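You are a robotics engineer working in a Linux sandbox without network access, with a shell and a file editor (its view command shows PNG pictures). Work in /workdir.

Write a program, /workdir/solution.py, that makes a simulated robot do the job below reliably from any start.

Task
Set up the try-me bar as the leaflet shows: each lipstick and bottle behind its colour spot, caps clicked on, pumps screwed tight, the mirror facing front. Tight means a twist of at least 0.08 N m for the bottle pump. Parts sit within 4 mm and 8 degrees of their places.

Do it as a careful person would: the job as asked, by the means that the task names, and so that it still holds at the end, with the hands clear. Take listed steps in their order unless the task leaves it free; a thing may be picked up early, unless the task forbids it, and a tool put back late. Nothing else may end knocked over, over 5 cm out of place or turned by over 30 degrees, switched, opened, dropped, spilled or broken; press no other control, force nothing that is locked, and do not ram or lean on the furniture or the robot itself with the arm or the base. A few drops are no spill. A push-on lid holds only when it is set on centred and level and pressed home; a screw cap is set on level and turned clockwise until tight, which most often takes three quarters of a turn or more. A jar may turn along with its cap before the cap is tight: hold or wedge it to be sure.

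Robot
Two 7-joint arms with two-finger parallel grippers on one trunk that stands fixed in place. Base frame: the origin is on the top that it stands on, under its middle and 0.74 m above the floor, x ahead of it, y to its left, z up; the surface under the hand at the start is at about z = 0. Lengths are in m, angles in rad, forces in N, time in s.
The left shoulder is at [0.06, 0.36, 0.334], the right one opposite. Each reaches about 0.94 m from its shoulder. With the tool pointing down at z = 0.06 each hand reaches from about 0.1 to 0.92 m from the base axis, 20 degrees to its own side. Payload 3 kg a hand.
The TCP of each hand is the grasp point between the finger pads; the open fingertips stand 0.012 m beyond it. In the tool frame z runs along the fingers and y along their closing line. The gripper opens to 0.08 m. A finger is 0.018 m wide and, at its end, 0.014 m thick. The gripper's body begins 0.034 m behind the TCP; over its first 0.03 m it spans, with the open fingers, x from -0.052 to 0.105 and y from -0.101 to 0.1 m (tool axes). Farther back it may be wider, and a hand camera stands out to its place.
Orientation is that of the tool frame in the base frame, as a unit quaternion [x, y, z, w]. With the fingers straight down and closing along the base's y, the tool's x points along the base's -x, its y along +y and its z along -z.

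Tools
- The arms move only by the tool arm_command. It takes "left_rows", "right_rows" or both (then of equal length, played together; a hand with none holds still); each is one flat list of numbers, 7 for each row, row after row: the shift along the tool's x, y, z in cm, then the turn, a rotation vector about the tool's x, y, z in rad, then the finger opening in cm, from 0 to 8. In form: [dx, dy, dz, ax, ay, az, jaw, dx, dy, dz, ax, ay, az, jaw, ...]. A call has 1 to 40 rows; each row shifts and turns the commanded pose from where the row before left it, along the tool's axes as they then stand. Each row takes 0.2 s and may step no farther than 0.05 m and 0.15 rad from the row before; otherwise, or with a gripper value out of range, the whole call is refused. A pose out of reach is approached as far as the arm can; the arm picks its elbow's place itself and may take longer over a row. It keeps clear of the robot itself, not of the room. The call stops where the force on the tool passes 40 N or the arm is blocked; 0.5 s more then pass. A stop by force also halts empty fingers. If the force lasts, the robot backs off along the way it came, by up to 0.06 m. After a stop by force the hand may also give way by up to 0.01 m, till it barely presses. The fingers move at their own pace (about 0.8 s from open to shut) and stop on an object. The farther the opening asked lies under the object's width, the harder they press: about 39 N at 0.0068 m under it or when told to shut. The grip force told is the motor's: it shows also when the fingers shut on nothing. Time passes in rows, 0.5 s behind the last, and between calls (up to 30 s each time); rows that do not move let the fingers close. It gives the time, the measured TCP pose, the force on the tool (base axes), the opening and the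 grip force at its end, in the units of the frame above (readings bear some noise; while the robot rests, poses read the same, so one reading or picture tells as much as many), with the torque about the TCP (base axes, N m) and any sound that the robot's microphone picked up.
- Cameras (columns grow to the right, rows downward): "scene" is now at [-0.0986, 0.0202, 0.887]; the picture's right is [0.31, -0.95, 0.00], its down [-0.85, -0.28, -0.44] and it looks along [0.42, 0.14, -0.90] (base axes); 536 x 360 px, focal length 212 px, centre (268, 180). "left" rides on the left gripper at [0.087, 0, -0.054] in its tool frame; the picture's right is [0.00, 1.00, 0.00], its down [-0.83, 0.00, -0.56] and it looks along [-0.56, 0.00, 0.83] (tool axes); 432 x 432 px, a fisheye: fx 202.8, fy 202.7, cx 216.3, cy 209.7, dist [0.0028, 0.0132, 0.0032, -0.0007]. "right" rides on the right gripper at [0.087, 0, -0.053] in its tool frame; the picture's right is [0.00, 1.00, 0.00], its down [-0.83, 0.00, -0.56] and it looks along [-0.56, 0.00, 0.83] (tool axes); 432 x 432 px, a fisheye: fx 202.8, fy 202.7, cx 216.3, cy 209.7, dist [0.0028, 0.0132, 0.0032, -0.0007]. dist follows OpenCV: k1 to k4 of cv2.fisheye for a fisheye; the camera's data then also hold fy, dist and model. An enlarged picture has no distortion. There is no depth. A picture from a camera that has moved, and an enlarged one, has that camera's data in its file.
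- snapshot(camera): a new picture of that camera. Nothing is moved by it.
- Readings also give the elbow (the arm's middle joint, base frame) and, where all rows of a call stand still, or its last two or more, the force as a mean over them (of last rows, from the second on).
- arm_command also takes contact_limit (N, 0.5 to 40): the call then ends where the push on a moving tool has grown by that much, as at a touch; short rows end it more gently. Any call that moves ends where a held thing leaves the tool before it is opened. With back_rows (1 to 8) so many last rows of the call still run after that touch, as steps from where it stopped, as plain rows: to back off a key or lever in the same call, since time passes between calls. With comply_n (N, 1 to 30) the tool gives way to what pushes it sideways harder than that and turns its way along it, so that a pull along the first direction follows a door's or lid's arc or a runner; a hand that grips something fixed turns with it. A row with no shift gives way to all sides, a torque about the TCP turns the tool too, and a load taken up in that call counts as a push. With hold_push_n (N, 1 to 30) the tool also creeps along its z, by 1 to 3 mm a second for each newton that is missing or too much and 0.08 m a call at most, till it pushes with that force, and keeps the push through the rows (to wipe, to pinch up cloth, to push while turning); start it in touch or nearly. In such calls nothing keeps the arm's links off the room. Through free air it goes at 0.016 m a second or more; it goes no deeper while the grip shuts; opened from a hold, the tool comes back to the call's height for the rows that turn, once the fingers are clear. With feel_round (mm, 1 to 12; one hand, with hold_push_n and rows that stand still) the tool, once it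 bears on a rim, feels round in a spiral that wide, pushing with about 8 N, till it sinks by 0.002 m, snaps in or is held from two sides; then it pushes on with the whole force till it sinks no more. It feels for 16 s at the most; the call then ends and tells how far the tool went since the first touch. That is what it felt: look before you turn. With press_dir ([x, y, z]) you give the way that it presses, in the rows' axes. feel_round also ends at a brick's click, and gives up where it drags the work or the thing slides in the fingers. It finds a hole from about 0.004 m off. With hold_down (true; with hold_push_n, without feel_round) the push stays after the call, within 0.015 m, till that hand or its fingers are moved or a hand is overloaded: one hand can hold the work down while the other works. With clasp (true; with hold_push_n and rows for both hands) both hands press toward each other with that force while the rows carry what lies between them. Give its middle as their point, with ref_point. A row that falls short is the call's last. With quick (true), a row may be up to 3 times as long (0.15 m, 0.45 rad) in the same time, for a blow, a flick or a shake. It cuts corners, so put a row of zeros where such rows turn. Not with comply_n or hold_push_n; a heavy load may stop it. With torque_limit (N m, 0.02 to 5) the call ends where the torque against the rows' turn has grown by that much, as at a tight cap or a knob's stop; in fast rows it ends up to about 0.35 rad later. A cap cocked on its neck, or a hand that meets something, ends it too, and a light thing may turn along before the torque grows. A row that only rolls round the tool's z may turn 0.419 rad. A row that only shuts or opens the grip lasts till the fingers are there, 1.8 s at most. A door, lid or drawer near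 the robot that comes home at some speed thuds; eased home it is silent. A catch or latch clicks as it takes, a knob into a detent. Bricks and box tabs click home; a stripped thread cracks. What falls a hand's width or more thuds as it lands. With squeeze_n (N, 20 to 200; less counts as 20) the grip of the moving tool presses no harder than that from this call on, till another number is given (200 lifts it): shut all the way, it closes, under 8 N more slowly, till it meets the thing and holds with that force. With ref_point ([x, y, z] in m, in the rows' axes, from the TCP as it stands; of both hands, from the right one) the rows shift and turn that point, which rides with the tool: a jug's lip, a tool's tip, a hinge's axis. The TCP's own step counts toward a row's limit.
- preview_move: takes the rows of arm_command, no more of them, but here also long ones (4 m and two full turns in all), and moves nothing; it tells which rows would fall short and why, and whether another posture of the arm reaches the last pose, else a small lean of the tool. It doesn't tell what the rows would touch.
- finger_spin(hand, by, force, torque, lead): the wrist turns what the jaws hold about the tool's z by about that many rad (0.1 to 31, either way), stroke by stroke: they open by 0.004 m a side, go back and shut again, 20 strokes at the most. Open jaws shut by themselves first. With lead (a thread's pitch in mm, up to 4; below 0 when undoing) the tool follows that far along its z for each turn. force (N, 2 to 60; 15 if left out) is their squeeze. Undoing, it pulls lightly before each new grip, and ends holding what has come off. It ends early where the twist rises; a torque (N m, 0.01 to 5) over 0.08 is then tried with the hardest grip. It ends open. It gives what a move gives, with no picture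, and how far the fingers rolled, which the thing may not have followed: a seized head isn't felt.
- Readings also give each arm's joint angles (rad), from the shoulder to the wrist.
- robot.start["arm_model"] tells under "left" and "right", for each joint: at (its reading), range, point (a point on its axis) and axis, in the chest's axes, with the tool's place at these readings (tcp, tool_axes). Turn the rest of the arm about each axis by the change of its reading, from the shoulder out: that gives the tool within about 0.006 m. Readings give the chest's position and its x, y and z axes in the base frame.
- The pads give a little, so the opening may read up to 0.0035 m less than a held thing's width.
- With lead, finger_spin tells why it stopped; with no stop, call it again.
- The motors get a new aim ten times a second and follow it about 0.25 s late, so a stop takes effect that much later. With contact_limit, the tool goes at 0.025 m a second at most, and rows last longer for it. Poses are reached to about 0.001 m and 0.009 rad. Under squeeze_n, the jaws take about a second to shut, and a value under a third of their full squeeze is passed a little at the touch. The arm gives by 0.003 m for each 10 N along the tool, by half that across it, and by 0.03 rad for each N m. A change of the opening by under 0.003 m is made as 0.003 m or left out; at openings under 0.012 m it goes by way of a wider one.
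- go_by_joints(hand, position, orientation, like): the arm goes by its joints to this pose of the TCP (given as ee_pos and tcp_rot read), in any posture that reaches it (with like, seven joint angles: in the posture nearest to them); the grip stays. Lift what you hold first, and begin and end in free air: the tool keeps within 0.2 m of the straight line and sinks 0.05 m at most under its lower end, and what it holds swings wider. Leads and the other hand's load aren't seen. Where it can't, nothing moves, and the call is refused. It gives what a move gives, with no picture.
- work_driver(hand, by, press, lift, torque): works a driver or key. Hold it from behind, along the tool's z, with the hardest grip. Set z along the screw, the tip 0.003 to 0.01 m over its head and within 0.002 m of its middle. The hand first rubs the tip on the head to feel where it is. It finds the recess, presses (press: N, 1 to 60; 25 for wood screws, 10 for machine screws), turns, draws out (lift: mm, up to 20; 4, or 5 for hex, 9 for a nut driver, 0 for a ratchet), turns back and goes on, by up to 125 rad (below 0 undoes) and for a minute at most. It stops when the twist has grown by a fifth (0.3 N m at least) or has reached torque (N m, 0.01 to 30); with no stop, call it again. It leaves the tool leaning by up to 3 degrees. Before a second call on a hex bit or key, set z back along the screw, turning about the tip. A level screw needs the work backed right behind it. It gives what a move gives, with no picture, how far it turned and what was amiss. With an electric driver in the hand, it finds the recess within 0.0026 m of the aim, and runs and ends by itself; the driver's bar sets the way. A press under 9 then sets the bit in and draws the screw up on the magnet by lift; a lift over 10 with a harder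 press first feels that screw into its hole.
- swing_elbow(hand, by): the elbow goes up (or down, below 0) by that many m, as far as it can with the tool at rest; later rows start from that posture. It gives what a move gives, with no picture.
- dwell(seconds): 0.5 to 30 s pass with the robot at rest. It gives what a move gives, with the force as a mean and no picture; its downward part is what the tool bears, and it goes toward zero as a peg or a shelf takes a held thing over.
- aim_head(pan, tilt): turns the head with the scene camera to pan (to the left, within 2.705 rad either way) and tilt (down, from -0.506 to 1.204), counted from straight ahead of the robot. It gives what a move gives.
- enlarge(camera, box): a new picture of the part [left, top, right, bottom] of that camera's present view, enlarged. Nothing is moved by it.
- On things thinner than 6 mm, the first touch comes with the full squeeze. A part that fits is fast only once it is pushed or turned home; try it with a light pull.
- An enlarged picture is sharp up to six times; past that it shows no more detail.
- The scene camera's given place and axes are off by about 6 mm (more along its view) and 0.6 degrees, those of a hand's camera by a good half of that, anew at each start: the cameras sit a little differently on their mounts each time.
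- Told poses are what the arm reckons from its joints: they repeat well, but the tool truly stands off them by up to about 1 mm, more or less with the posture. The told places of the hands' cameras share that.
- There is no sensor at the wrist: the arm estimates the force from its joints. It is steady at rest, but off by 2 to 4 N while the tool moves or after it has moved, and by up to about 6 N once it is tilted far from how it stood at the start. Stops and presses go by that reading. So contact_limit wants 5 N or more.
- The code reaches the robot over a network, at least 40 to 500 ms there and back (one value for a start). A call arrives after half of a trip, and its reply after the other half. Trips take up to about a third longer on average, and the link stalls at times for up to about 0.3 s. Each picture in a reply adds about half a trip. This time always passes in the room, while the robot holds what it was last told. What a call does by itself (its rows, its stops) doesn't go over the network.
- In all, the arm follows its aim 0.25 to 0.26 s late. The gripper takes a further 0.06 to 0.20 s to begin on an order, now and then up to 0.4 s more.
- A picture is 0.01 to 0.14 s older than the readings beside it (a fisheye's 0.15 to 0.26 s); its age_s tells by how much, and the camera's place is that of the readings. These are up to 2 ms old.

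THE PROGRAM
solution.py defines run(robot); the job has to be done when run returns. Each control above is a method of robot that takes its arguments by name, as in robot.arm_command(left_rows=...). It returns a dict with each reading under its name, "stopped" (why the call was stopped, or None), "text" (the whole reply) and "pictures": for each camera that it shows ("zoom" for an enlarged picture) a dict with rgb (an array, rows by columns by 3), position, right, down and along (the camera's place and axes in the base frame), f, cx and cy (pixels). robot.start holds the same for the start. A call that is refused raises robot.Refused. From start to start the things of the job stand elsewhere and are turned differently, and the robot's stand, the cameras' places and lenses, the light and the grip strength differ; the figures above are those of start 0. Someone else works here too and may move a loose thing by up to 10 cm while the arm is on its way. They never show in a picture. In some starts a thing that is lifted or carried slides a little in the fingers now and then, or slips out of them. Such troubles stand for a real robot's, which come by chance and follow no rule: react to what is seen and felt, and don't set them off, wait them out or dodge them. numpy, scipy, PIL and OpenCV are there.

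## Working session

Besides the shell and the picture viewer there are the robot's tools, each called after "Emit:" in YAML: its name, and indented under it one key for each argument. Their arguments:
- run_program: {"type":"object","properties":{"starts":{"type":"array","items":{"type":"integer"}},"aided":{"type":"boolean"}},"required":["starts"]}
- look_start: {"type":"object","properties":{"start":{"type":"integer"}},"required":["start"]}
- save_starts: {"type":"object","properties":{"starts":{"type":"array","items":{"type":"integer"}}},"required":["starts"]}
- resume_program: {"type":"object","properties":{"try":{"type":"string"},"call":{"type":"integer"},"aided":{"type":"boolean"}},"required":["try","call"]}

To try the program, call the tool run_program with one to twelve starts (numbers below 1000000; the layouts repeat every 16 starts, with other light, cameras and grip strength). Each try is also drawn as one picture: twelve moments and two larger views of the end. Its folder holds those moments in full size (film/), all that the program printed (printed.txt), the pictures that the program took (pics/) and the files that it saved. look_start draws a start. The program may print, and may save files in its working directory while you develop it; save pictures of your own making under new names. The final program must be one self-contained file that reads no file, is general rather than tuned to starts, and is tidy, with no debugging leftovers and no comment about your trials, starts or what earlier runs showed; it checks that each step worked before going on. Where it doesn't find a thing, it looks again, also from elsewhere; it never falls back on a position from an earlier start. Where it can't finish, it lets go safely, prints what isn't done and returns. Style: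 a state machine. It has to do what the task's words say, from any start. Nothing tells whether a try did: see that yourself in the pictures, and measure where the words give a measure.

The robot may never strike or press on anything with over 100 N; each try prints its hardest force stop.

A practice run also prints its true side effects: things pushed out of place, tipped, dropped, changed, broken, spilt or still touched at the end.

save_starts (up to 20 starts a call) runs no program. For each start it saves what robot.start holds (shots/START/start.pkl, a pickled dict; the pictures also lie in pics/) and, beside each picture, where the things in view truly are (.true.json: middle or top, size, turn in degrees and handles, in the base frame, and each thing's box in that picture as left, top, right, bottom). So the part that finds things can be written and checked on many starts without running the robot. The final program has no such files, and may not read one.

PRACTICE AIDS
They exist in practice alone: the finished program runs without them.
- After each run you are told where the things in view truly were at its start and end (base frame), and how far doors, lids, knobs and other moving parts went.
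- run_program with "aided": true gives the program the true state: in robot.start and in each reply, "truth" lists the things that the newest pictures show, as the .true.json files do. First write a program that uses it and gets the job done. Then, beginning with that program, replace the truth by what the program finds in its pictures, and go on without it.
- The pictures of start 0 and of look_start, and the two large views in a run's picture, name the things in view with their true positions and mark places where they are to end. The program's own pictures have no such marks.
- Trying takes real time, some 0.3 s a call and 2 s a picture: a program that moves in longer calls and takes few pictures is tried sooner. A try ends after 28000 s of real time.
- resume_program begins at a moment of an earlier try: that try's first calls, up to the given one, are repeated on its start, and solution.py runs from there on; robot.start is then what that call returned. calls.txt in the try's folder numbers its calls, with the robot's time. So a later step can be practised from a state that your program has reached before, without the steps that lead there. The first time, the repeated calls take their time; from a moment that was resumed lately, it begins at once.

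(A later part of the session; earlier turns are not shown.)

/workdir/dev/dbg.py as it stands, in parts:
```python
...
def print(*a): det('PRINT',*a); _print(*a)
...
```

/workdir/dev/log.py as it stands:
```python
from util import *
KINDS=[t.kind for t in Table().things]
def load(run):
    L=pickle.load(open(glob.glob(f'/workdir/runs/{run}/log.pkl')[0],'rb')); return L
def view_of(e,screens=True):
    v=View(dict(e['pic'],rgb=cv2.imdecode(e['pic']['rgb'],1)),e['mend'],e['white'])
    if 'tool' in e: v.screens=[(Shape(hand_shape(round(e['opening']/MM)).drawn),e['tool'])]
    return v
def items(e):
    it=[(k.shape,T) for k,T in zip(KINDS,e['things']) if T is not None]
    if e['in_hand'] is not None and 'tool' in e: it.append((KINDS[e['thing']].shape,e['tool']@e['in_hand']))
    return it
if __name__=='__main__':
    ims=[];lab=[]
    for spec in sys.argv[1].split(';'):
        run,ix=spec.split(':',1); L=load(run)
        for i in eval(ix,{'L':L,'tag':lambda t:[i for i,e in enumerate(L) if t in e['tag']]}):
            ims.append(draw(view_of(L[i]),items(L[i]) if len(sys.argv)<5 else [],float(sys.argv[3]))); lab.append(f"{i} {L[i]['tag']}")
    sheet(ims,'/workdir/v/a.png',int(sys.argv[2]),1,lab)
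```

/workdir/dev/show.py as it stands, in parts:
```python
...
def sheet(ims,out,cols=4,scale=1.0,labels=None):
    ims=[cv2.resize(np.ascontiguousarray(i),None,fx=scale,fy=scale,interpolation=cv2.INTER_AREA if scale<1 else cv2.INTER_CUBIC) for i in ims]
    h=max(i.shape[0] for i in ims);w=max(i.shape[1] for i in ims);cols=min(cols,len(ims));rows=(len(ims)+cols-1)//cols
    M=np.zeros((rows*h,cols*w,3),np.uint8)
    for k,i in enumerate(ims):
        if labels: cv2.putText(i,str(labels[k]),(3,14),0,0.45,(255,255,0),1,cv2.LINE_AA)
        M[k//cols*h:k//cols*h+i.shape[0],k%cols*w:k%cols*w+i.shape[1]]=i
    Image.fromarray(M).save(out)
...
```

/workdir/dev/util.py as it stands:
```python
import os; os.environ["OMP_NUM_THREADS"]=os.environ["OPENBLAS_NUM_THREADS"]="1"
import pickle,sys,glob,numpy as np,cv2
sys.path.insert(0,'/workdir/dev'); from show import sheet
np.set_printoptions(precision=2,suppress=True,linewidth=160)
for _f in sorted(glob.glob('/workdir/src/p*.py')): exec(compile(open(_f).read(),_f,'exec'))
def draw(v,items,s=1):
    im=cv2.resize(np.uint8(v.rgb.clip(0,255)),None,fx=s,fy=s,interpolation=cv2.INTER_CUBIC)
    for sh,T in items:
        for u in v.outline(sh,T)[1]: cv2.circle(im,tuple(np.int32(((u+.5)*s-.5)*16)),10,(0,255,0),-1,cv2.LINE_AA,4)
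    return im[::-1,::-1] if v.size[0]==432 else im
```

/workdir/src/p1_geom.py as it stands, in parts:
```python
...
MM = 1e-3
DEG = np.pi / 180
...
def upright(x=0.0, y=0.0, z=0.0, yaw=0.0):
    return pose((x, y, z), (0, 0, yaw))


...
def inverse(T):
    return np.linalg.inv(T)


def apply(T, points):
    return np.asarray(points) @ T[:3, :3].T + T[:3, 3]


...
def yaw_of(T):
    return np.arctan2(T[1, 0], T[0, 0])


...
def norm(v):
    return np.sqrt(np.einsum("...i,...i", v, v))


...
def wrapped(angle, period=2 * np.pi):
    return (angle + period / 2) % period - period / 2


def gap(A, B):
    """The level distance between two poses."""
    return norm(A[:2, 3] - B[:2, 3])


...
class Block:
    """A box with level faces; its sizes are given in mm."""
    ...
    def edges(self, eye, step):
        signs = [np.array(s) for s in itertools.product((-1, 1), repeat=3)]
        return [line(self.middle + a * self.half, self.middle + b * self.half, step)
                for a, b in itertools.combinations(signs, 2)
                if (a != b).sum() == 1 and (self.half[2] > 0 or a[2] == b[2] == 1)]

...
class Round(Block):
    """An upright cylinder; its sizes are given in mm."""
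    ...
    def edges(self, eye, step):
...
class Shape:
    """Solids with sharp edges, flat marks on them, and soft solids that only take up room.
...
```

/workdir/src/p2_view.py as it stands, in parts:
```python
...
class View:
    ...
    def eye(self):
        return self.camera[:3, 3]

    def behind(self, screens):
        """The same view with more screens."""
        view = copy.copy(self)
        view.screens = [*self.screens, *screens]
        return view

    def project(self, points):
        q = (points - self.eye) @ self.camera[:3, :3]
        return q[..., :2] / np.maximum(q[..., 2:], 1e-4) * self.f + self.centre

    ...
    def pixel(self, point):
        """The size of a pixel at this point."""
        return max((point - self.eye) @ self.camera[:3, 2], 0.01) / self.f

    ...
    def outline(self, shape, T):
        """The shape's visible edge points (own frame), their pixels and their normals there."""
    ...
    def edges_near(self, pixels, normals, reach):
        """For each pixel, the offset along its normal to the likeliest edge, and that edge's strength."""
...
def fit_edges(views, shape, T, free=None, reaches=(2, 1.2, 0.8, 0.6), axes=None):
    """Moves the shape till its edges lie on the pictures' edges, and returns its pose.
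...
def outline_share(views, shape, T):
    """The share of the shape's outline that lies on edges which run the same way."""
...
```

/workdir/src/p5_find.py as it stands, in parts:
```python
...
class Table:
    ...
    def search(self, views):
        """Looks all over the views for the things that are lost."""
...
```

Emit:
run_program:
  starts: [0,1,5,7,8,9]
  aided: true

```text
start 0: the program ran to its end; ended at 2170 s after 1138 calls; force stops 0; side effects: none; picture: runs/018_start0/film.png
truly, at the start (base frame, m): try-me bar middle [0.369, 0.036, 0.016], turned -95.0 degrees; ruby tester lipstick middle [0.454, 0.269, 0.035], turned -114.0 degrees; coral tester lipstick middle [0.334, 0.216, 0.035], turned -17.0 degrees; petal tester lipstick middle [0.386, 0.258, 0.035], turned -124.0 degrees; plum tester lipstick middle [0.253, 0.235, 0.035], turned -99.0 degrees; buff tester bottle middle [0.543, -0.147, 0.037], turned -104.0 degrees; pecan tester bottle middle [0.318, -0.178, 0.037], turned 139.0 degrees; tester mirror middle [0.416, 0.469, 0.067], turned -95.0 degrees; swab pot middle [0.607, -0.157, 0.039], turned 51.0 degrees; bottle pump middle [0.185, -0.155, 0.052], turned -52.0 degrees; bottle pump middle [0.224, -0.206, 0.052], turned -52.0 degrees; mirror rest middle [0.413, 0.469, 0.011], turned -95.0 degrees; try-me bar leaflet middle [0.589, 0.127, 0.133], turned -90.0 degrees; broad security case middle [0.445, -0.39, 0.038], turned -86.0 degrees
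truly, at the end (base frame, m): try-me bar middle [0.369, 0.036, 0.016], turned -95.0 degrees; ruby tester lipstick middle [0.349, 0.137, 0.051], turned -95.0 degrees; coral tester lipstick middle [0.344, 0.072, 0.051], turned 85.0 degrees; petal tester lipstick middle [0.339, 0.006, 0.051], turned 176.0 degrees; plum tester lipstick middle [0.333, -0.059, 0.051], turned 85.0 degrees; buff tester bottle middle [0.418, 0.144, 0.047], turned -4.0 degrees; pecan tester bottle middle [0.413, 0.079, 0.047], turned -94.0 degrees; tester mirror middle [0.418, -0.004, 0.073], turned -95.0 degrees; swab pot middle [0.399, -0.079, 0.051], turned -43.0 degrees; lipstick cap middle [0.339, 0.006, 0.073], turned 156.0 degrees; lipstick cap middle [0.333, -0.059, 0.073], turned 50.0 degrees; lipstick cap middle [0.265, 0.443, 0.011], turned 34.0 degrees; lipstick cap middle [0.349, 0.137, 0.073], turned -54.0 degrees; bottle pump middle [0.418, 0.144, 0.068], turned -178.0 degrees; bottle pump middle [0.413, 0.079, 0.068], turned 91.0 degrees
seat: the plum lipstick does not go down into its place
reach: the cap is not where it should be
seat: the cap does not go down into its place
inspect: the cap is not where it should be
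choose: the cap is not in sight, or not in reach
choose: the cap is not in sight, or not in reach
choose: the cap is not in sight, or not in reach
Not done: cap of the coral lipstick

start 1: the program ran to its end; ended at 2383 s after 1276 calls; force stops 0; side effects: none; picture: runs/018_start1/film.png
truly, at the start (base frame, m): try-me bar middle [0.366, 0.098, 0.016], turned -84.0 degrees; ruby tester lipstick middle [0.382, 0.364, 0.035], turned -84.0 degrees; coral tester lipstick middle [0.287, 0.307, 0.035], turned -119.0 degrees; petal tester lipstick middle [0.391, 0.298, 0.035], turned -73.0 degrees; plum tester lipstick middle [0.259, 0.361, 0.035], turned -73.0 degrees; buff tester bottle middle [0.354, -0.248, 0.037], turned -114.0 degrees; pecan tester bottle middle [0.389, -0.18, 0.037], turned -83.0 degrees; tester mirror middle [0.315, 0.497, 0.067], turned -121.0 degrees; swab pot middle [0.514, -0.15, 0.039], turned 26.0 degrees; lipstick cap middle [0.182, 0.128, 0.021], turned 80.0 degrees; lipstick cap middle [0.204, 0.047, 0.021], turned 81.0 degrees; lipstick cap middle [0.245, 0.03, 0.021], turned 93.0 degrees; lipstick cap middle [0.185, -0.014, 0.021], turned 86.0 degrees; bottle pump middle [0.203, -0.122, 0.052], turned -71.0 degrees; bottle pump middle [0.224, -0.182, 0.052], turned -71.0 degrees; try-me bar leaflet middle [0.595, 0.136, 0.133], turned -96.0 degrees
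truly, at the end (base frame, m): try-me bar middle [0.366, 0.098, 0.016], turned -84.0 degrees; ruby tester lipstick middle [0.328, 0.193, 0.051], turned 96.0 degrees; coral tester lipstick middle [0.336, 0.127, 0.051], turned 96.0 degrees; petal tester lipstick middle [0.342, 0.062, 0.051], turned 6.0 degrees; plum tester lipstick middle [0.349, -0.004, 0.051], turned 96.0 degrees; buff tester bottle middle [0.394, 0.214, 0.047], turned -83.0 degrees; pecan tester bottle middle [0.401, 0.148, 0.047], turned -84.0 degrees; tester mirror middle [0.422, 0.067, 0.073], turned -84.0 degrees; swab pot middle [0.418, -0.009, 0.051], turned -13.0 degrees; lipstick cap middle [0.349, -0.004, 0.073], turned -13.0 degrees; lipstick cap middle [0.342, 0.062, 0.073], turned -124.0 degrees; lipstick cap middle [0.336, 0.127, 0.073], turned 100.0 degrees; lipstick cap middle [0.328, 0.193, 0.073], turned -39.0 degrees; bottle pump middle [0.394, 0.214, 0.068], turned 38.0 degrees; bottle pump middle [0.401, 0.148, 0.068], turned 174.0 degrees
seat: the pump does not go down into its place
seat: the pump does not go down into its place
reach: the cap is not where it should be
seat: the cap does not go down into its place
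seat: the cap does not go down into its place
The try-me bar is set up.

start 5: the program ran to its end; ended at 1813 s after 1065 calls; force stops 0; side effects: none; picture: runs/018_start5/film.png
truly, at the start (base frame, m): try-me bar middle [0.325, 0.063, 0.016], turned -95.0 degrees; ruby tester lipstick middle [0.363, 0.247, 0.035], turned -75.0 degrees; coral tester lipstick middle [0.217, 0.28, 0.035], turned -103.0 degrees; petal tester lipstick middle [0.443, 0.16, 0.035], turned -85.0 degrees; plum tester lipstick middle [0.292, 0.387, 0.035], turned -81.0 degrees; buff tester bottle middle [0.326, -0.249, 0.037], turned -112.0 degrees; pecan tester bottle middle [0.292, -0.184, 0.037], turned -55.0 degrees; tester mirror middle [0.467, 0.358, 0.067], turned -76.0 degrees; swab pot middle [0.404, -0.149, 0.039], turned 164.0 degrees; lipstick cap middle [0.17, 0.221, 0.021], turned 7.0 degrees; lipstick cap middle [0.196, 0.171, 0.021], turned 125.0 degrees; lipstick cap middle [0.158, 0.082, 0.021], turned 72.0 degrees; bottle pump middle [0.171, -0.152, 0.052], turned -53.0 degrees; bottle pump middle [0.209, -0.203, 0.052], turned -53.0 degrees; try-me bar leaflet middle [0.581, 0.058, 0.133], turned -87.0 degrees; mirror rest middle [0.464, 0.357, 0.011], turned -76.0 degrees
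truly, at the end (base frame, m): try-me bar middle [0.325, 0.063, 0.016], turned -95.0 degrees; ruby tester lipstick middle [0.306, 0.164, 0.051], turned -5.0 degrees; coral tester lipstick middle [0.3, 0.099, 0.051], turned -5.0 degrees; petal tester lipstick middle [0.443, 0.16, 0.035], turned -85.0 degrees; plum tester lipstick middle [0.288, -0.034, 0.051], turned 85.0 degrees; buff tester bottle middle [0.375, 0.171, 0.047], turned -94.0 degrees; pecan tester bottle middle [0.369, 0.105, 0.047], turned 86.0 degrees; tester mirror middle [0.373, 0.023, 0.073], turned -95.0 degrees; swab pot middle [0.354, -0.053, 0.051], turned 159.0 degrees; lipstick cap middle [0.288, -0.034, 0.073], turned -117.0 degrees; lipstick cap middle [0.3, 0.099, 0.073], turned 120.0 degrees; lipstick cap middle [0.18, 0.066, 0.011], turned 55.0 degrees; lipstick cap middle [0.306, 0.164, 0.073], turned 33.0 degrees; bottle pump middle [0.375, 0.171, 0.068], turned 26.0 degrees; bottle pump middle [0.369, 0.105, 0.068], turned 167.0 degrees; shipping label middle [0.17, 0.74, 0.075], turned -90.0 degrees
choose: the petal lipstick is not in sight, or not in reach
choose: the petal lipstick is not in sight, or not in reach
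choose: the petal lipstick is not in sight, or not in reach
seat: the cap does not go down into its place
carry: the right arm did not get there (stopped in row 21 (right hand): the held thing left the tool; the commanded pose is now the measured one)
seat: the cap does not go down into its place
Not done: petal lipstick, cap of the petal lipstick

start 7: the program ran to its end; ended at 2186 s after 1252 calls; force stops 0; side effects: none; picture: runs/018_start7/film.png
truly, at the start (base frame, m): try-me bar middle [0.36, -0.033, 0.016], turned -93.0 degrees; ruby tester lipstick middle [0.444, 0.254, 0.035], turned -82.0 degrees; coral tester lipstick middle [0.197, 0.046, 0.035], turned -88.0 degrees; petal tester lipstick middle [0.323, 0.151, 0.035], turned -119.0 degrees; plum tester lipstick middle [0.233, 0.241, 0.035], turned -39.0 degrees; buff tester bottle middle [0.41, -0.38, 0.037], turned -107.0 degrees; pecan tester bottle middle [0.415, -0.242, 0.037], turned -67.0 degrees; tester mirror middle [0.36, 0.324, 0.067], turned -113.0 degrees; swab pot middle [0.536, -0.282, 0.039], turned 107.0 degrees; lipstick cap middle [0.247, 0.054, 0.021], turned -89.0 degrees; lipstick cap middle [0.229, -0.031, 0.021], turned 72.0 degrees; lipstick cap middle [0.316, -0.223, 0.021], turned 68.0 degrees; lipstick cap middle [0.167, -0.128, 0.021], turned 70.0 degrees; bottle pump middle [0.332, -0.325, 0.052], turned -112.0 degrees; bottle pump middle [0.307, -0.384, 0.052], turned -112.0 degrees; try-me bar leaflet middle [0.582, -0.016, 0.133], turned -90.0 degrees
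truly, at the end (base frame, m): try-me bar middle [0.36, -0.033, 0.016], turned -93.0 degrees; ruby tester lipstick middle [0.337, 0.067, 0.051], turned -93.0 degrees; coral tester lipstick middle [0.334, 0.002, 0.051], turned -93.0 degrees; petal tester lipstick middle [0.33, -0.064, 0.051], turned -93.0 degrees; plum tester lipstick middle [0.327, -0.13, 0.051], turned 177.0 degrees; buff tester bottle middle [0.406, 0.077, 0.047], turned -2.0 degrees; pecan tester bottle middle [0.403, 0.011, 0.047], turned -93.0 degrees; tester mirror middle [0.412, -0.072, 0.073], turned -93.0 degrees; swab pot middle [0.394, -0.147, 0.051], turned 179.0 degrees; lipstick cap middle [0.337, 0.067, 0.073], turned -93.0 degrees; lipstick cap middle [0.33, -0.064, 0.073], turned 69.0 degrees; lipstick cap middle [0.316, -0.222, 0.021], turned 69.0 degrees; lipstick cap middle [0.334, 0.002, 0.073], turned 69.0 degrees; bottle pump middle [0.406, 0.077, 0.068], turned 156.0 degrees; bottle pump middle [0.403, 0.011, 0.068], turned -66.0 degrees
inspect: the mirror is off its place
seat: the cap does not go down into its place
reach: the right arm did not get there (out of reach)
seat: the cap does not go down into its place
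reach: the right arm did not get there (out of reach)
reach: the right arm did not get there (out of reach)
reach: the right arm did not get there (out of reach)
reach: the right arm did not get there (out of reach)
Not done: cap of the plum lipstick

start 8: the program ran to its end; ended at 2177 s after 1398 calls; force stops 0; side effects: none; picture: runs/018_start8/film.png
truly, at the start (base frame, m): try-me bar middle [0.391, 0.019, 0.016], turned -87.0 degrees; ruby tester lipstick middle [0.435, 0.333, 0.035], turned -43.0 degrees; coral tester lipstick middle [0.339, 0.219, 0.035], turned -108.0 degrees; petal tester lipstick middle [0.446, 0.216, 0.035], turned -60.0 degrees; plum tester lipstick middle [0.247, 0.215, 0.035], turned -66.0 degrees; buff tester bottle middle [0.407, -0.254, 0.037], turned -88.0 degrees; pecan tester bottle middle [0.41, -0.195, 0.037], turned -61.0 degrees; tester mirror middle [0.307, 0.444, 0.067], turned -68.0 degrees; swab pot middle [0.506, -0.217, 0.039], turned 93.0 degrees; bottle pump middle [0.283, -0.199, 0.052], turned -64.0 degrees; bottle pump middle [0.311, -0.257, 0.052], turned -64.0 degrees; try-me bar leaflet middle [0.606, 0.051, 0.133], turned -87.0 degrees; broad security case middle [0.445, -0.39, 0.038], turned -86.0 degrees; mirror rest middle [0.304, 0.443, 0.011], turned -68.0 degrees; slim security case middle [0.445, -0.495, 0.046], turned -98.0 degrees; pump holder middle [0.297, -0.228, 0.028], turned -64.0 degrees
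truly, at the end (base frame, m): try-me bar middle [0.391, 0.019, 0.016], turned -87.0 degrees; ruby tester lipstick middle [0.356, 0.117, 0.051], turned -177.0 degrees; coral tester lipstick middle [0.361, 0.05, 0.051], turned -87.0 degrees; petal tester lipstick middle [0.365, -0.015, 0.051], turned -87.0 degrees; plum tester lipstick middle [0.369, -0.081, 0.051], turned -87.0 degrees; buff tester bottle middle [0.424, 0.133, 0.047], turned -85.0 degrees; pecan tester bottle middle [0.428, 0.068, 0.047], turned -175.0 degrees; tester mirror middle [0.445, -0.014, 0.073], turned -86.0 degrees; swab pot middle [0.438, -0.09, 0.051], turned 82.0 degrees; lipstick cap middle [0.369, -0.081, 0.073], turned 116.0 degrees; lipstick cap middle [0.356, 0.117, 0.073], turned -28.0 degrees; lipstick cap middle [0.361, 0.05, 0.073], turned 2.0 degrees; lipstick cap middle [0.365, -0.015, 0.073], turned -156.0 degrees; bottle pump middle [0.424, 0.133, 0.068], turned 27.0 degrees; bottle pump middle [0.428, 0.068, 0.068], turned 171.0 degrees
seat: the pump does not go down into its place
seat: the pump does not go down into its place
seat: the cap does not go down into its place
seat: the cap does not go down into its place
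seat: the cap does not go down into its place
seat: the cap does not go down into its place
The try-me bar is set up.

start 9: the program ran to its end; ended at 1263 s after 1000 calls; force stops 0; side effects: none; picture: runs/018_start9/film.png
truly, at the start (base frame, m): try-me bar middle [0.348, -0.021, 0.016], turned -112.0 degrees; ruby tester lipstick middle [0.463, 0.182, 0.035], turned -105.0 degrees; coral tester lipstick middle [0.188, 0.167, 0.035], turned -126.0 degrees; petal tester lipstick middle [0.301, 0.236, 0.035], turned 13.0 degrees; plum tester lipstick middle [0.364, 0.215, 0.035], turned -58.0 degrees; buff tester bottle middle [0.442, -0.337, 0.037], turned -131.0 degrees; pecan tester bottle middle [0.356, -0.251, 0.037], turned -74.0 degrees; tester mirror middle [0.375, 0.389, 0.067], turned -82.0 degrees; swab pot middle [0.45, -0.241, 0.039], turned 87.0 degrees; bottle pump middle [0.283, -0.265, 0.052], turned -93.0 degrees; bottle pump middle [0.28, -0.329, 0.052], turned -93.0 degrees; try-me bar leaflet middle [0.592, -0.046, 0.133], turned -90.0 degrees; broad security case middle [0.395, -0.44, 0.038], turned -86.0 degrees; mirror rest middle [0.371, 0.389, 0.011], turned -82.0 degrees; pump holder middle [0.282, -0.297, 0.028], turned -93.0 degrees
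truly, at the end (base frame, m): try-me bar middle [0.348, -0.021, 0.016], turned -112.0 degrees; ruby tester lipstick middle [0.358, 0.081, 0.051], turned -112.0 degrees; coral tester lipstick middle [0.334, 0.02, 0.051], turned 159.0 degrees; petal tester lipstick middle [0.31, -0.041, 0.051], turned -22.0 degrees; plum tester lipstick middle [0.286, -0.103, 0.051], turned -22.0 degrees; buff tester bottle middle [0.426, 0.068, 0.047], turned -112.0 degrees; pecan tester bottle middle [0.403, 0.007, 0.047], turned -111.0 degrees; tester mirror middle [0.383, -0.074, 0.073], turned -112.0 degrees; swab pot middle [0.344, -0.14, 0.051], turned 66.0 degrees; lipstick cap middle [0.286, -0.103, 0.073], turned -17.0 degrees; lipstick cap middle [0.31, -0.041, 0.073], turned 139.0 degrees; lipstick cap middle [0.334, 0.02, 0.073], turned -47.0 degrees; lipstick cap middle [0.358, 0.081, 0.073], turned -96.0 degrees; bottle pump middle [0.283, -0.265, 0.052], turned -93.0 degrees; bottle pump middle [0.28, -0.329, 0.052], turned -93.0 degrees; shipping label middle [0.17, 0.64, 0.075], turned -90.0 degrees
choose: the pump is not in sight, or not in reach
choose: the pump is not in sight, or not in reach
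choose: the pump is not in sight, or not in reach
seat: the plum lipstick does not go down into its place
seat: the cap does not go down into its place
Not done: pump of the buff bottle, pump of the pecan bottle
```

```bash
cd /workdir && cat > dev/seats.py <<'E'
import sys,re
for run in sys.argv[1:]:
    print('#####',run); out=''
    for l in open(f'/workdir/runs/{run}/detail.txt'):
        f=lambda s:re.sub(r'\s+',' ',s).replace('[ ','[').replace(' ]',']')
        if l.startswith('=='):
            if 'z' in out.split('|',1)[-1] and '|' in out: print(out)
            out=re.sub(r' cpu.*|cost | t=\S+|==| of the| lipstick| bottle','',f(l)); tr=ld=br=''; new=False
        elif 'true-nominal' in l: tr=f(re.search(r'\[.*\] tilt \d+',l)[0]).replace(' tilt ','t')
        elif 'load#' in l: ld=re.search(r'#\d+',l)[0]+f(re.search(r'\[.*?\]',l)[0]); new=True; br=''
        elif 'bar#' in l: br=f((re.search(r'\[.*?\]',l) or ['?'])[0])
        elif "'contact': 6" in l or "'contact': 9" in l:
            z=re.search(r'p=\[(.*?)\]',l)[1].split()[-1]
            if new: out+=f"\n     | true{tr} {ld} bar{br} z"; new=False
            out+=' '+z
        elif 'PRINT' in l or 'MOVED' in l or 'left the tool' in l: out+='\n     '+f(l)[:120]
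    print(out)
E
python3 dev/seats.py 018_start0 018_start8
```

```text
##### 018_start0
 pecan->pecan left 1.6 h54 tilt0 at [318. -178.]
     | true[-1.4 -0.7 -0.]t0 #30[0.5 0.6 0.1] bar[0.2 -0.7 -0.7] z 64.1
 buff->buff left 28.3 h64 tilt24 at [542. -146.]
     | true[-1. 0. 0.6]t0 #38[0.1 0.6 -0.3] bar[0.5 -0.6 -0.2] z 73.8
 pump->pump buff left 7.4 h14 tilt0 at [184. -155.]
     | true[-0.7 0.2 0.3]t1 #46[0.4 0.5 0.1] bar[0.4 -0.2 -0.8] z 92.2
 pump->pump pecan left 7.5 h14 tilt0 at [224. -205.]
     | true[-2.1 -0.3 -0.2]t0 #57[-0. 0.5 0.3] bar[0.3 -0.6 -0.6] z 92.6
 swab pot->swab pot right 1.5 h51 tilt0 at [609. -156.]
     | true[0.4 0.1 0.2]t0 #68[-0.6 0. 0.5] bar[-0.3 0.2 -0.] z 62.8
 mirror->mirror left 3.3 h110 tilt0 at [411. 469.]
     | true[-0. -0.7 0.2]t0 #76[3.4 -0.3 -1.] bar[0.1 -0.6 0.] z 140.6 139.4
     | true[-0.4 -1.5 0.4]t0 #80[3.3 -0.4 -1.6] bar[0.1 -0.7 -0.3] z 138.9 119.7
 plum->plum right 1.7 h41 tilt0 at [252. 236.]
     | true[-1.3 -0.2 -0.8]t1 #88[0.8 -0.7 0.5] bar[-0.2 0. -0.2] z 71.1 70.9
     | true[-0.8 -0. -0.8]t0 #92[1.1 -0.5 0.2] bar[-0.2 0.2 -0.2] z 70.8 70.4
     | true[-0.6 0.2 -0.7]t1 #96[1. 0.5 0.1] bar[0. 0.2 -0.2] z 72.6 72.1
     PRINT seat: the plum lipstick does not go down into its place 
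     | true[-0.2 1. -0.6]t1 #99[0.6 -0.9 0.3] bar z 41.3
 plum->plum right 1.6 h41 tilt0 at [252. 235.]
     | true[-0.3 0.2 0.4]t0 #106[1.6 0.5 0.2] bar[0. 0. -0.4] z 70.1 56.6
 petal->petal left 9.3 h41 tilt0 at [385. 259.]
     | true[-1.4 -0.2 0.1]t1 #114[1.6 0.4 -0.2] bar[-0.2 -0.5 -0.1] z 70.2 70.2
     | true[-1. 0.2 -0.2]t0 #118[2. 0.4 -0.5] bar[-0.1 -0.6 -0.3] z 69.7 56.7
 ruby->ruby left 15.9 h41 tilt12 at [452. 270.]
     | true[0.4 -0.1 -0.6]t0 #127[0.5 -0.7 2.] bar[-0.6 1.2 -0.6] z 57.3
 coral->coral left 18.3 h41 tilt36 at [333. 217.]
     | true[0.4 0.6 0.1]t0 #135[-1.8 -0.4 2.8] bar[0.1 1.4 0.2] z 56.5
 cap->cap plum right 6.2 h32 tilt0 at [214. 54.]
     | true[-0.5 0.1 -0.1]t0 #143[-0. 0.9 1.1] bar[-0.4 0.1 -0.3] z 85.6
 cap->cap petal right 6.6 h32 tilt0 at [278. 203.]
     | true[-2.7 -0.6 -0.]t0 #166[-2.4 0.5 0.9] bar[-0.1 -0. -0.1] z 99.8 99.9
     | true[-3.2 -0.4 -0.8]t0 #170[-2.7 0.4 1.2] bar[0.1 -0.1 -0.1] z 100.4 100.3
     | true[-3. -0.1 -0.1]t0 #174[-2.4 0.5 0.9] bar[-0. -0.1 -0.] z 85.8
 cap->cap ruby left 7.2 h32 tilt0 at [186. -30.]
     | true[-1.4 0.5 0.5]t0 #182[-0.8 0.1 1.] bar[0.1 -0.2 -0.8] z 85.
 cap->cap coral left 7.2 h32 tilt0 at [249. -28.]
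     | true[-2.4 0.1 -0.3]t0 #190[0.9 0.5 0.7] bar[-0. -0.7 -0.1] z 100.6 100.7
     | true[-3.2 0.3 -0.4]t1 #194[1.3 0.1 -0.1] bar[0.1 -0.5 0.2] z 100.7 100.7
     | true[-2.5 0.1 -0.6]t0 #198[1.6 0.2 0.2] bar[0.1 -0.6 -0.1] z 101.2 101.1
     PRINT seat: the cap does not go down into its place 
      MOVED lipstick cap [0.25 -0.03 0.03] tilt 0 from seen at seat/measure_load 201 
     | true[-2.6 0.3 -0.2]t0 #201[1.4 0.4 0.] bar z 32.8
     PRINT inspect: the cap is not where it should be 
     PRINT choose: the cap is not in sight, or not in reach 
     PRINT choose: the cap is not in sight, or not in reach 
     PRINT choose: the cap is not in sight, or not in reach 
     PRINT Not done: cap of the coral lipstick 
##### 018_start8
 pecan->pecan right 6.4 h54 tilt0 at [411. -195.]
     | true[0.2 0.2 -0.7]t0 #30[0.4 -0.9 0.5] bar[0.2 -0. -0.5] z 83.8 83.8
     | true[-0.4 0.2 -1.4]t0 #34[0.3 -0.6 0.9] bar[0.2 -0.6 -0.3] z 64.9
 buff->buff left 21.2 h64 tilt0 at [408. -254.]
     | true[0.3 0.3 0.3]t0 #42[0.2 -0.1 -0.7] bar[-0.1 -0.8 -0.3] z 73.8
 pump->pump buff left 7.6 h14 tilt0 at [284. -199.]
     | true[-0.9 -0.8 0.2]t0 #50[0.2 -0.3 -0.5] bar[0.4 -0.5 -0.8] z 97.6 97.6
     | true[-2.1 -0.2 0.4]t0 #54[-0. -0.3 -1.6] bar[0.2 -0.4 -0.6] z 97.4 97.4
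     | true[-2.2 -0.3 0.3]t0 #58[-0.2 -0.8 -0.7] bar[0.4 -0.5 -0.5] z 97.5 97.5
     PRINT seat: the pump does not go down into its place 
     | true[-2.2 -0. 0.4]t0 #61[-0.6 -0.8 -1.] bar z 70.8
 pump->pump buff left 7.6 h14 tilt0 at [283. -200.]
     | true[-0.1 -0.5 1.1]t1 #68[-0.6 -0.7 -0.1] bar[0.5 -0.5 -0.7] z 97.1 97.1
     | true[-0.4 -0.8 0.7]t0 #72[-0.5 -0.2 -0.] bar[0.3 -0.5 -0.7] z 92.3
 pump->pump pecan left 7.9 h14 tilt0 at [312. -257.]
     | true[-1.3 0.5 0.8]t1 #83[-0.8 -0.6 -0.6] bar[-0.1 -0.5 -0.1] z 97.4 97.4
     | true[-1.8 -0.4 0.6]t0 #87[-1.1 -0.8 -0.4] bar[0.2 -0.3 -0.3] z 97.4 97.4
     | true[-0.9 0. 0.4]t0 #91[-1.4 -0.6 -0.] bar[0. -0.4 -0.3] z 97.4 97.4
     PRINT seat: the pump does not go down into its place 
     | true[-1.6 -0.3 0.1]t0 #94[-1.3 -0.4 -0.] bar z 70.4
 pump->pump pecan left 7.9 h14 tilt0 at [312. -257.]
     | true[-1.2 0.2 0.4]t0 #101[0.3 -0.6 -0.6] bar[0.2 -0.8 -0.2] z 97.3 97.3
     | true[-0.7 -0.3 0.4]t0 #105[-0.1 -0.7 -0.3] bar[0.1 -0.4 -0.4] z 92.6
 swab pot->swab pot right 0.3 h51 tilt0 at [509. -218.]
     | true[0.9 0.1 0.7]t0 #116[0.6 -0.8 -0.6] bar[-0.1 -0.3 -1.3] z 63.1
 mirror->mirror left 8.2 h110 tilt24 at [305. 442.]
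     | true[-0.5 -0.2 0.5]t1 #124[3.4 -0.6 -4.2] bar[-0.2 -0.5 -0.3] z 139.6 139.4
     | true[0.1 -0.2 0.6]t0 #128[2. -0.4 -2.2] bar[-0.4 -0.5 -0.2] z 119.8 119.8
 plum->plum right 1.6 h41 tilt0 at [249. 214.]
     | true[0.3 0. 0.2]t0 #136[0.6 -0.7 0.1] bar[-0.1 -0.5 -0.4] z 69.9 57.
 ruby->ruby left 8.8 h41 tilt12 at [436. 333.]
     | true[0.7 0.1 -0.5]t0 #144[0.9 -0.2 1.7] bar[-0.1 -0.9 -0.4] z 57.3
 petal->petal left 9.3 h41 tilt0 at [446. 215.]
     | true[-0.8 -0.2 0.4]t0 #152[0.7 -0.6 -0.8] bar[-0.1 -0.6 0.1] z 70.4 56.8
 coral->coral right 15.4 h41 tilt12 at [339. 218.]
     | true[-1.4 -0.1 0.2]t1 #160[0.5 -0.2 0.4] bar[-0.7 -0. -0.1] z 56.7
 cap->cap ruby left 6.2 h32 tilt0 at [202. -5.]
     | true[-0.5 0.3 -0.1]t0 #168[0.5 -0.6 -1.7] bar[0.3 -0.3 -0.7] z 100. 100.
     | true[-1.4 -0.2 0.5]t0 #172[0.6 -0.6 -0.] bar[0.4 -0.4 -0.7] z 99.3 99.3
     | true[-0.7 0.3 0.4]t0 #176[0.7 -1.2 -0.] bar[0.4 -0.4 -0.5] z 100.1 100.
     PRINT seat: the cap does not go down into its place 
      MOVED lipstick cap [0.2 -0.01 0.03] tilt 0 from seen at seat/measure_load 179 
     | true[-0.6 0. 0.1]t0 #179[1.3 -0.6 -2.1] bar z 31.8
 cap->cap ruby left 6.2 h32 tilt0 at [200. -4.]
     | true[-0.8 0.6 -0.5]t0 #186[1.7 -1.1 2.3] bar[0.3 -0.4 -0.6] z 100.1 100.
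     | true[-0.8 -0.6 -0.3]t0 #190[1.6 -0.8 -2.3] bar[0.3 -0.5 -0.4] z 99.6 99.8
     | true[-1. -0.5 -0.1]t0 #194[1.5 -0.8 -3.3] bar[0.3 -0.3 -0.6] z 100.4 100.3
     PRINT seat: the cap does not go down into its place 
     | true[-0.7 0.1 -0.4]t0 #197[1.8 -0.4 -3.6] bar z 32.1 32.1
 cap->cap ruby left 6.2 h32 tilt0 at [199. -4.]
     | true[-1.3 0.2 0.1]t0 #204[-0.4 -0.2 0.3] bar[0. -0.3 -0.5] z 99.9 99.9
     | true[-1.1 -0. -0.2]t0 #208[-0.8 -0.5 0.6] bar[0.1 -0.4 -0.7] z 85.2
 cap->cap coral left 6.2 h32 tilt0 at [247. 64.]
     | true[-1.6 0. 0.3]t0 #216[0.1 -0.4 -3.3] bar[-0.1 -0.5 -0.1] z 99.7 99.5
     | true[-1.5 -0.2 0.5]t0 #220[0.4 -0.8 -0.6] bar[0.1 -0.6 0.1] z 99.4 99.1
     | true[-1.1 -0.5 0.3]t0 #224[0.3 -0.6 -3.2] bar[0. -0.6 -0.2] z 99.7 99.7
     PRINT seat: the cap does not go down into its place 
      MOVED lipstick cap [0.25 0.06 0.03] tilt 0 from seen at seat/measure_load 227 
     | true[-1. -0.6 0.8]t0 #227[0.4 -0.5 -0.6] bar z 31.6
 cap->cap coral left 6.2 h32 tilt0 at [246. 62.]
     | true[-0.9 -0.1 0.2]t0 #234[0.7 -0.6 0.5] bar[-0.1 -0.7 -0.2] z 99.8 99.8
     | true[-0.3 0. -0.4]t0 #238[0.8 -0.9 0.1] bar[0.3 -0.6 0.1] z 85.1
 cap->cap plum right 6.3 h32 tilt0 at [199. 107.]
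     | true[-0.3 0.2 0.1]t0 #246[1.1 -0.7 -3.7] bar[-0.1 -0.2 -0.6] z 99.9 99.9
     | true[-0.6 0.4 0.5]t0 #250[0.9 -0.7 -3.3] bar[-0. -0.1 -0.8] z 84.9 84.9
 cap->cap petal left 7.4 h32 tilt0 at [244. -133.]
     | true[-0. 0.1 -7.8]t0 #258[2.5 -0.5 2.9] bar[-0.1 -0.6 0.1] z 108. 107.8
     | true[-0.9 -0.1 -7.3]t0 #262[2.5 -0.9 3.] bar[0.1 -0.7 -0.3] z 106.9 93.
     | true[0.1 0.2 -7.3]t1 #266[2.6 -1.1 3.] bar[0.4 -0.5 -0.2] z 108.2 107.3
     PRINT seat: the cap does not go down into its place 
     | true[-1.5 0.2 -9.]t2 #269[2.7 -0.9 4.1] bar z 40. 39.8
 cap->cap petal left 7.4 h32 tilt0 at [245. -133.]
     | true[0.2 -0.6 -0.4]t0 #276[2.7 -0.6 0.1] bar[0.1 -0.5 -0.1] z 100.5 100.5
     | true[0.6 -0. -0.1]t0 #280[2.6 -0.6 0.1] bar[0. -0.5 -0.2] z 99. 85.9
     PRINT The try-me bar is set up. 
```

```bash
cd /workdir && python3 dev/log.py "018_start8:[165,166,168,255,256,258,121,124,47,50,133,136]" 4 0.95
```

```text
(no output)
```

View /workdir/v/a.png

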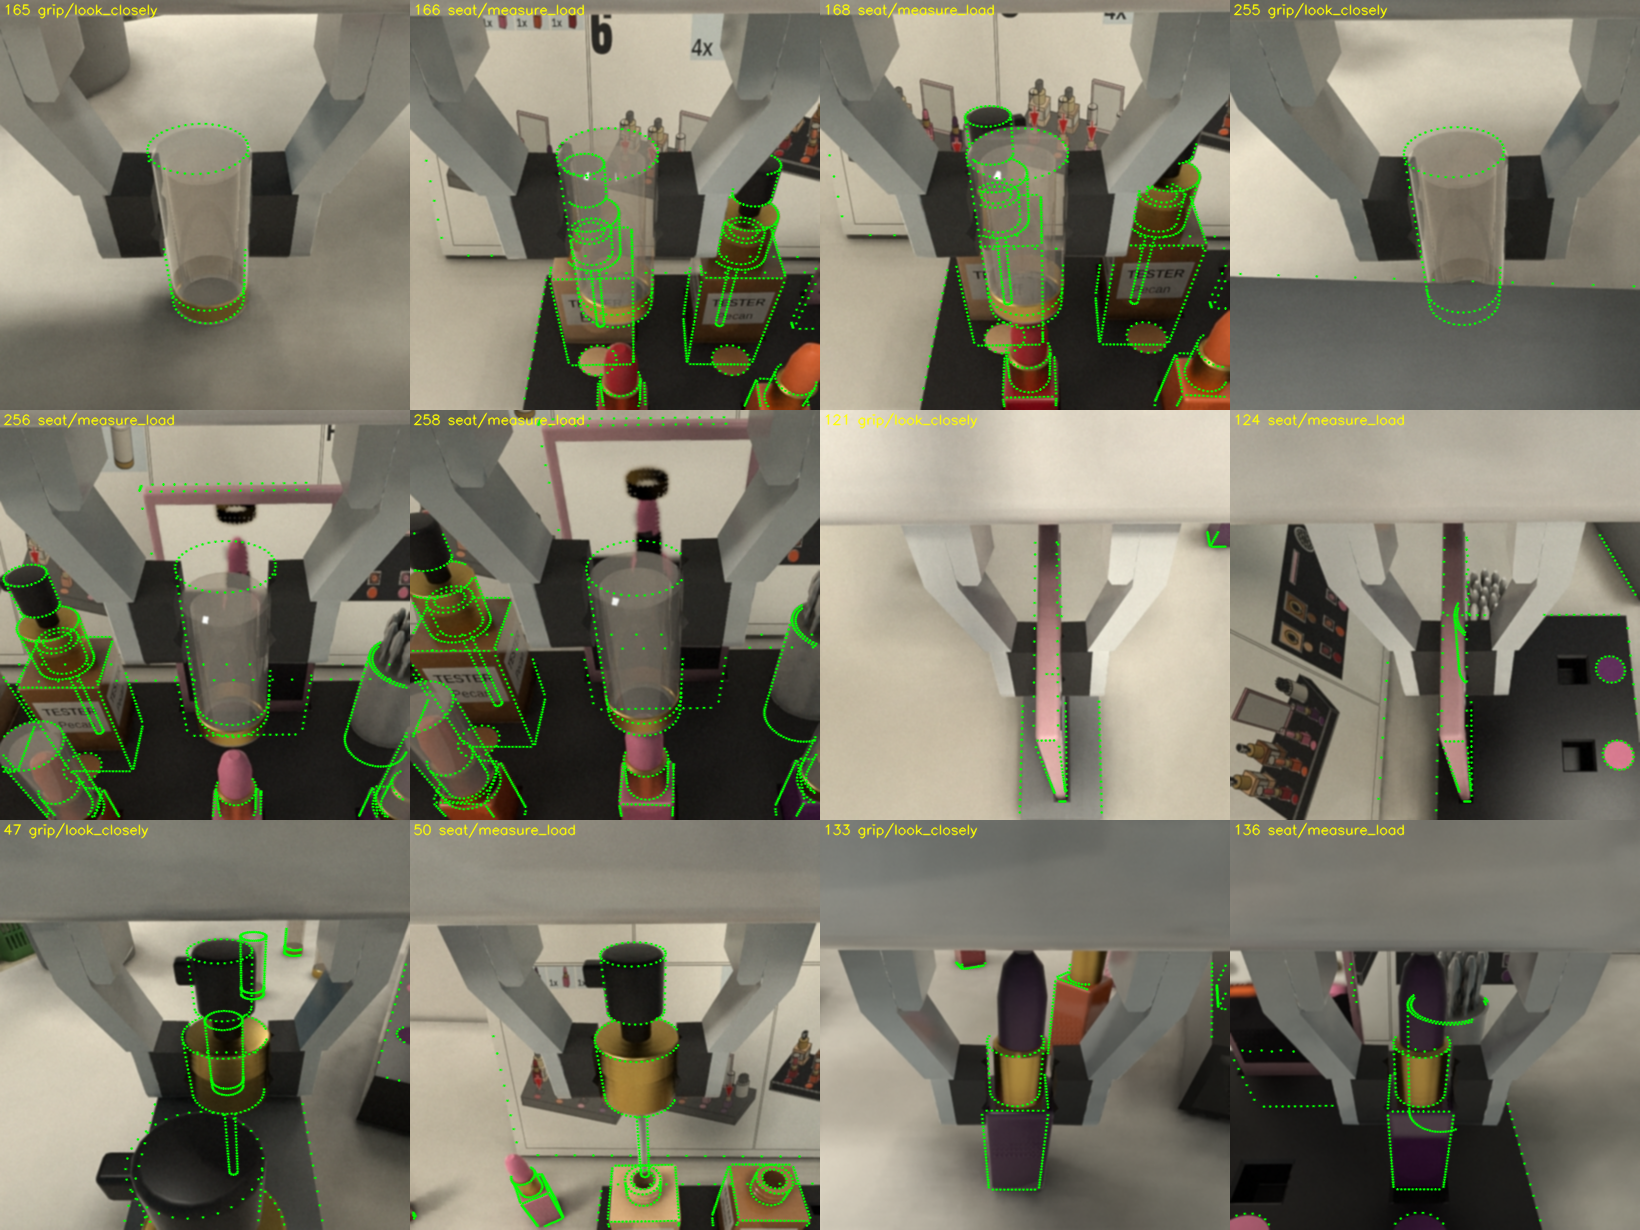

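```bash
cd /workdir/dev && cat > dims2.py <<'E'
from log import *
RUNS=['018_start%d'%s for s in (0,1,5,7,8,9)]
LS={r:load(r) for r in RUNS}
def samples(word,tags=('reach/look_closely','grip/look_closely')):
    for r,L in LS.items():
        for i,e in enumerate(L):
            if e['tag'] in tags and e['kind'].endswith(word) and 'true' in e and e['true']['tilt']<4:
                T=e['things'][e['thing']].copy(); k=KINDS[e['thing']]
                if T[2,3]>.06: continue
                T[:2,3]+=(np.array(e['true']['centre'])-apply(T,k.shape.middle))[:2]
                if k.shape.period: T=T@upright(yaw=wrapped(e['true']['yaw']*DEG-yaw_of(T),k.shape.period))
                if gap(T,e['things'][e['thing']])>.008: continue
                yield view_of(e).behind([it for j,it in enumerate(zip([k.shape for k in KINDS],e['things'])) if it[1] is not None and j!=e['thing']]),T,e
def dims(word,mk,d0):
    S=list(samples(word)); d=np.array(d0,float); Ts=[T for _,T,_ in S]
    for reach in (1.5,1.2,1,1,.7,.7,.5,.5):
        H=np.eye(len(d))*20; g=np.zeros(len(d)); sh=mk(d)
        for j,(v,T0,e) in enumerate(S):
            T=Ts[j]=fit_edges([v],sh,Ts[j],reaches=(reach,))
            pts,px,n=v.outline(sh,T); mm=v.pixel(apply(T,pts.mean(0)))/MM; o,s=v.edges_near(px,n,max(2,reach/mm)); J=[]; eye=apply(inverse(T),v.eye)
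            for k in range(len(d)):
                d2=d.copy(); d2[k]+=1e-4; s2=mk(d2); p2=np.concatenate([p[0] for so in s2.drawn for p in so.edges(eye,s2.step)])
                p2=p2[norm(pts[:,None]-p2[None]).argmin(1)]; jj=((v.project(apply(T,p2))-px)*n).sum(1)/1e-4; jj[norm(p2-pts)>1e-6]=0; J.append(jj)
            for k in range(2): J.append(((v.project(apply(T,pts)+np.eye(3)[k]*MM)-px)*n).sum(1))
            w=(s>0.02)/(1+(o*mm/reach*2)**2); A=np.array(J).T*w[:,None]*mm; b=o*w*mm
            h=A.T@A; gg=A.T@b; h[-2:,-2:]+=np.eye(2)*PRI; gg[-2:]+=PRI*(T0-T)[:2,3]/MM
            K=h[:-2,-2:]@np.linalg.inv(h[-2:,-2:]); H+=h[:-2,:-2]-K@h[-2:,:-2]; g+=gg[:-2]-K@gg[-2:]
        d+=np.linalg.solve(H,g)
    print(word,len(S),d)
    for tag in('reach','grip'):
        E=np.array([[*((T-T0)[:3,3]@upright(yaw=yaw_of(e['tool']))[:3,:3])[:2]/MM,outline_share([v],mk(d),T)] for (v,T0,e),T in zip(S,Ts) if tag in e['tag']]); print('  ',tag,E.mean(0),E.std(0))
    return [draw(v,[(mk(d),T)],1.2) for (v,_,_),T in list(zip(S,Ts))[-2:]]
PRI=2
if __name__=='__main__':
    ims=[]
    ims+=dims('cap',lambda d:Shape([Round(d[0],d[1],d[2])],[Round(d[3],d[4],d[4]),Round(d[5],d[2],d[2])],period=0),[20.6,0.01,41.5,20.8,5.01,16])
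    ims+=dims('pump',lambda d:Shape([Round(d[0],d[1],d[2]),Round(d[3],d[4],d[5])],soft=[Round(9,19,27)],period=0),[25.2,0.01,19.5,15.6,27,39.5])
    ims+=dims('bottle',lambda d:Shape([Block(d[0],d[0],d[5],d[1]),Round(d[2],d[1],d[3])],[Round(d[4],d[3],d[3])],period=np.pi/2),[35.9,62.1,18.1,73.1,12.1,0.01])
    ims+=dims('pot',lambda d:Shape([Round(d[0],d[3],d[1])],[Round(d[2],d[1],d[1])],[Round(30,d[1],78)],period=0),[36.1,57.5,33.1,0.01])
    ims+=dims('lipstick',lambda d:Shape([Block(d[0],d[0],d[4],d[1]),Round(d[2],d[1],d[3])],soft=[Round(12.5,d[3],71)],period=np.pi/2),[19.1,36.7,15.1,51.5,0.01])
    sheet(ims,'/workdir/v/a.png',4,.8)
E
time python3 dims2.py
```

```text
cap 73 [20.94 -0.21 40.89 21.01  5.76 18.95]
   reach [0.32 0.02 0.73] [0.75 0.7  0.04]
   grip [-0.15  0.17  0.64] [0.77 0.68 0.07]
pump 28 [24.66 -0.41 19.53 15.36 26.33 38.99]
   reach [0.41 0.18 0.82] [0.72 0.58 0.02]
   grip [-0.19  0.21  0.69] [0.87 0.6  0.04]
bottle 24 [35.93 61.13 18.08 72.31 11.65  0.32]
   reach [0.15 0.73 0.9 ] [0.56 0.51 0.03]
   grip [-0.03  0.72  0.84] [0.72 0.75 0.04]
pot 12 [36.22 57.66 32.97  1.03]
   reach [-0.31  0.35  0.9 ] [0.59 0.77 0.01]
   grip [0.16 0.24 0.73] [0.43 0.93 0.19]
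lipstick 55 [19.12 35.8  15.04 50.6   0.18]
   reach [0.06 0.13 0.85] [0.66 0.72 0.07]
   grip [-0.   -0.01  0.72] [0.71 0.53 0.1 ]
real	0m26.226s
user	0m25.087s
sys	0m1.106s
```

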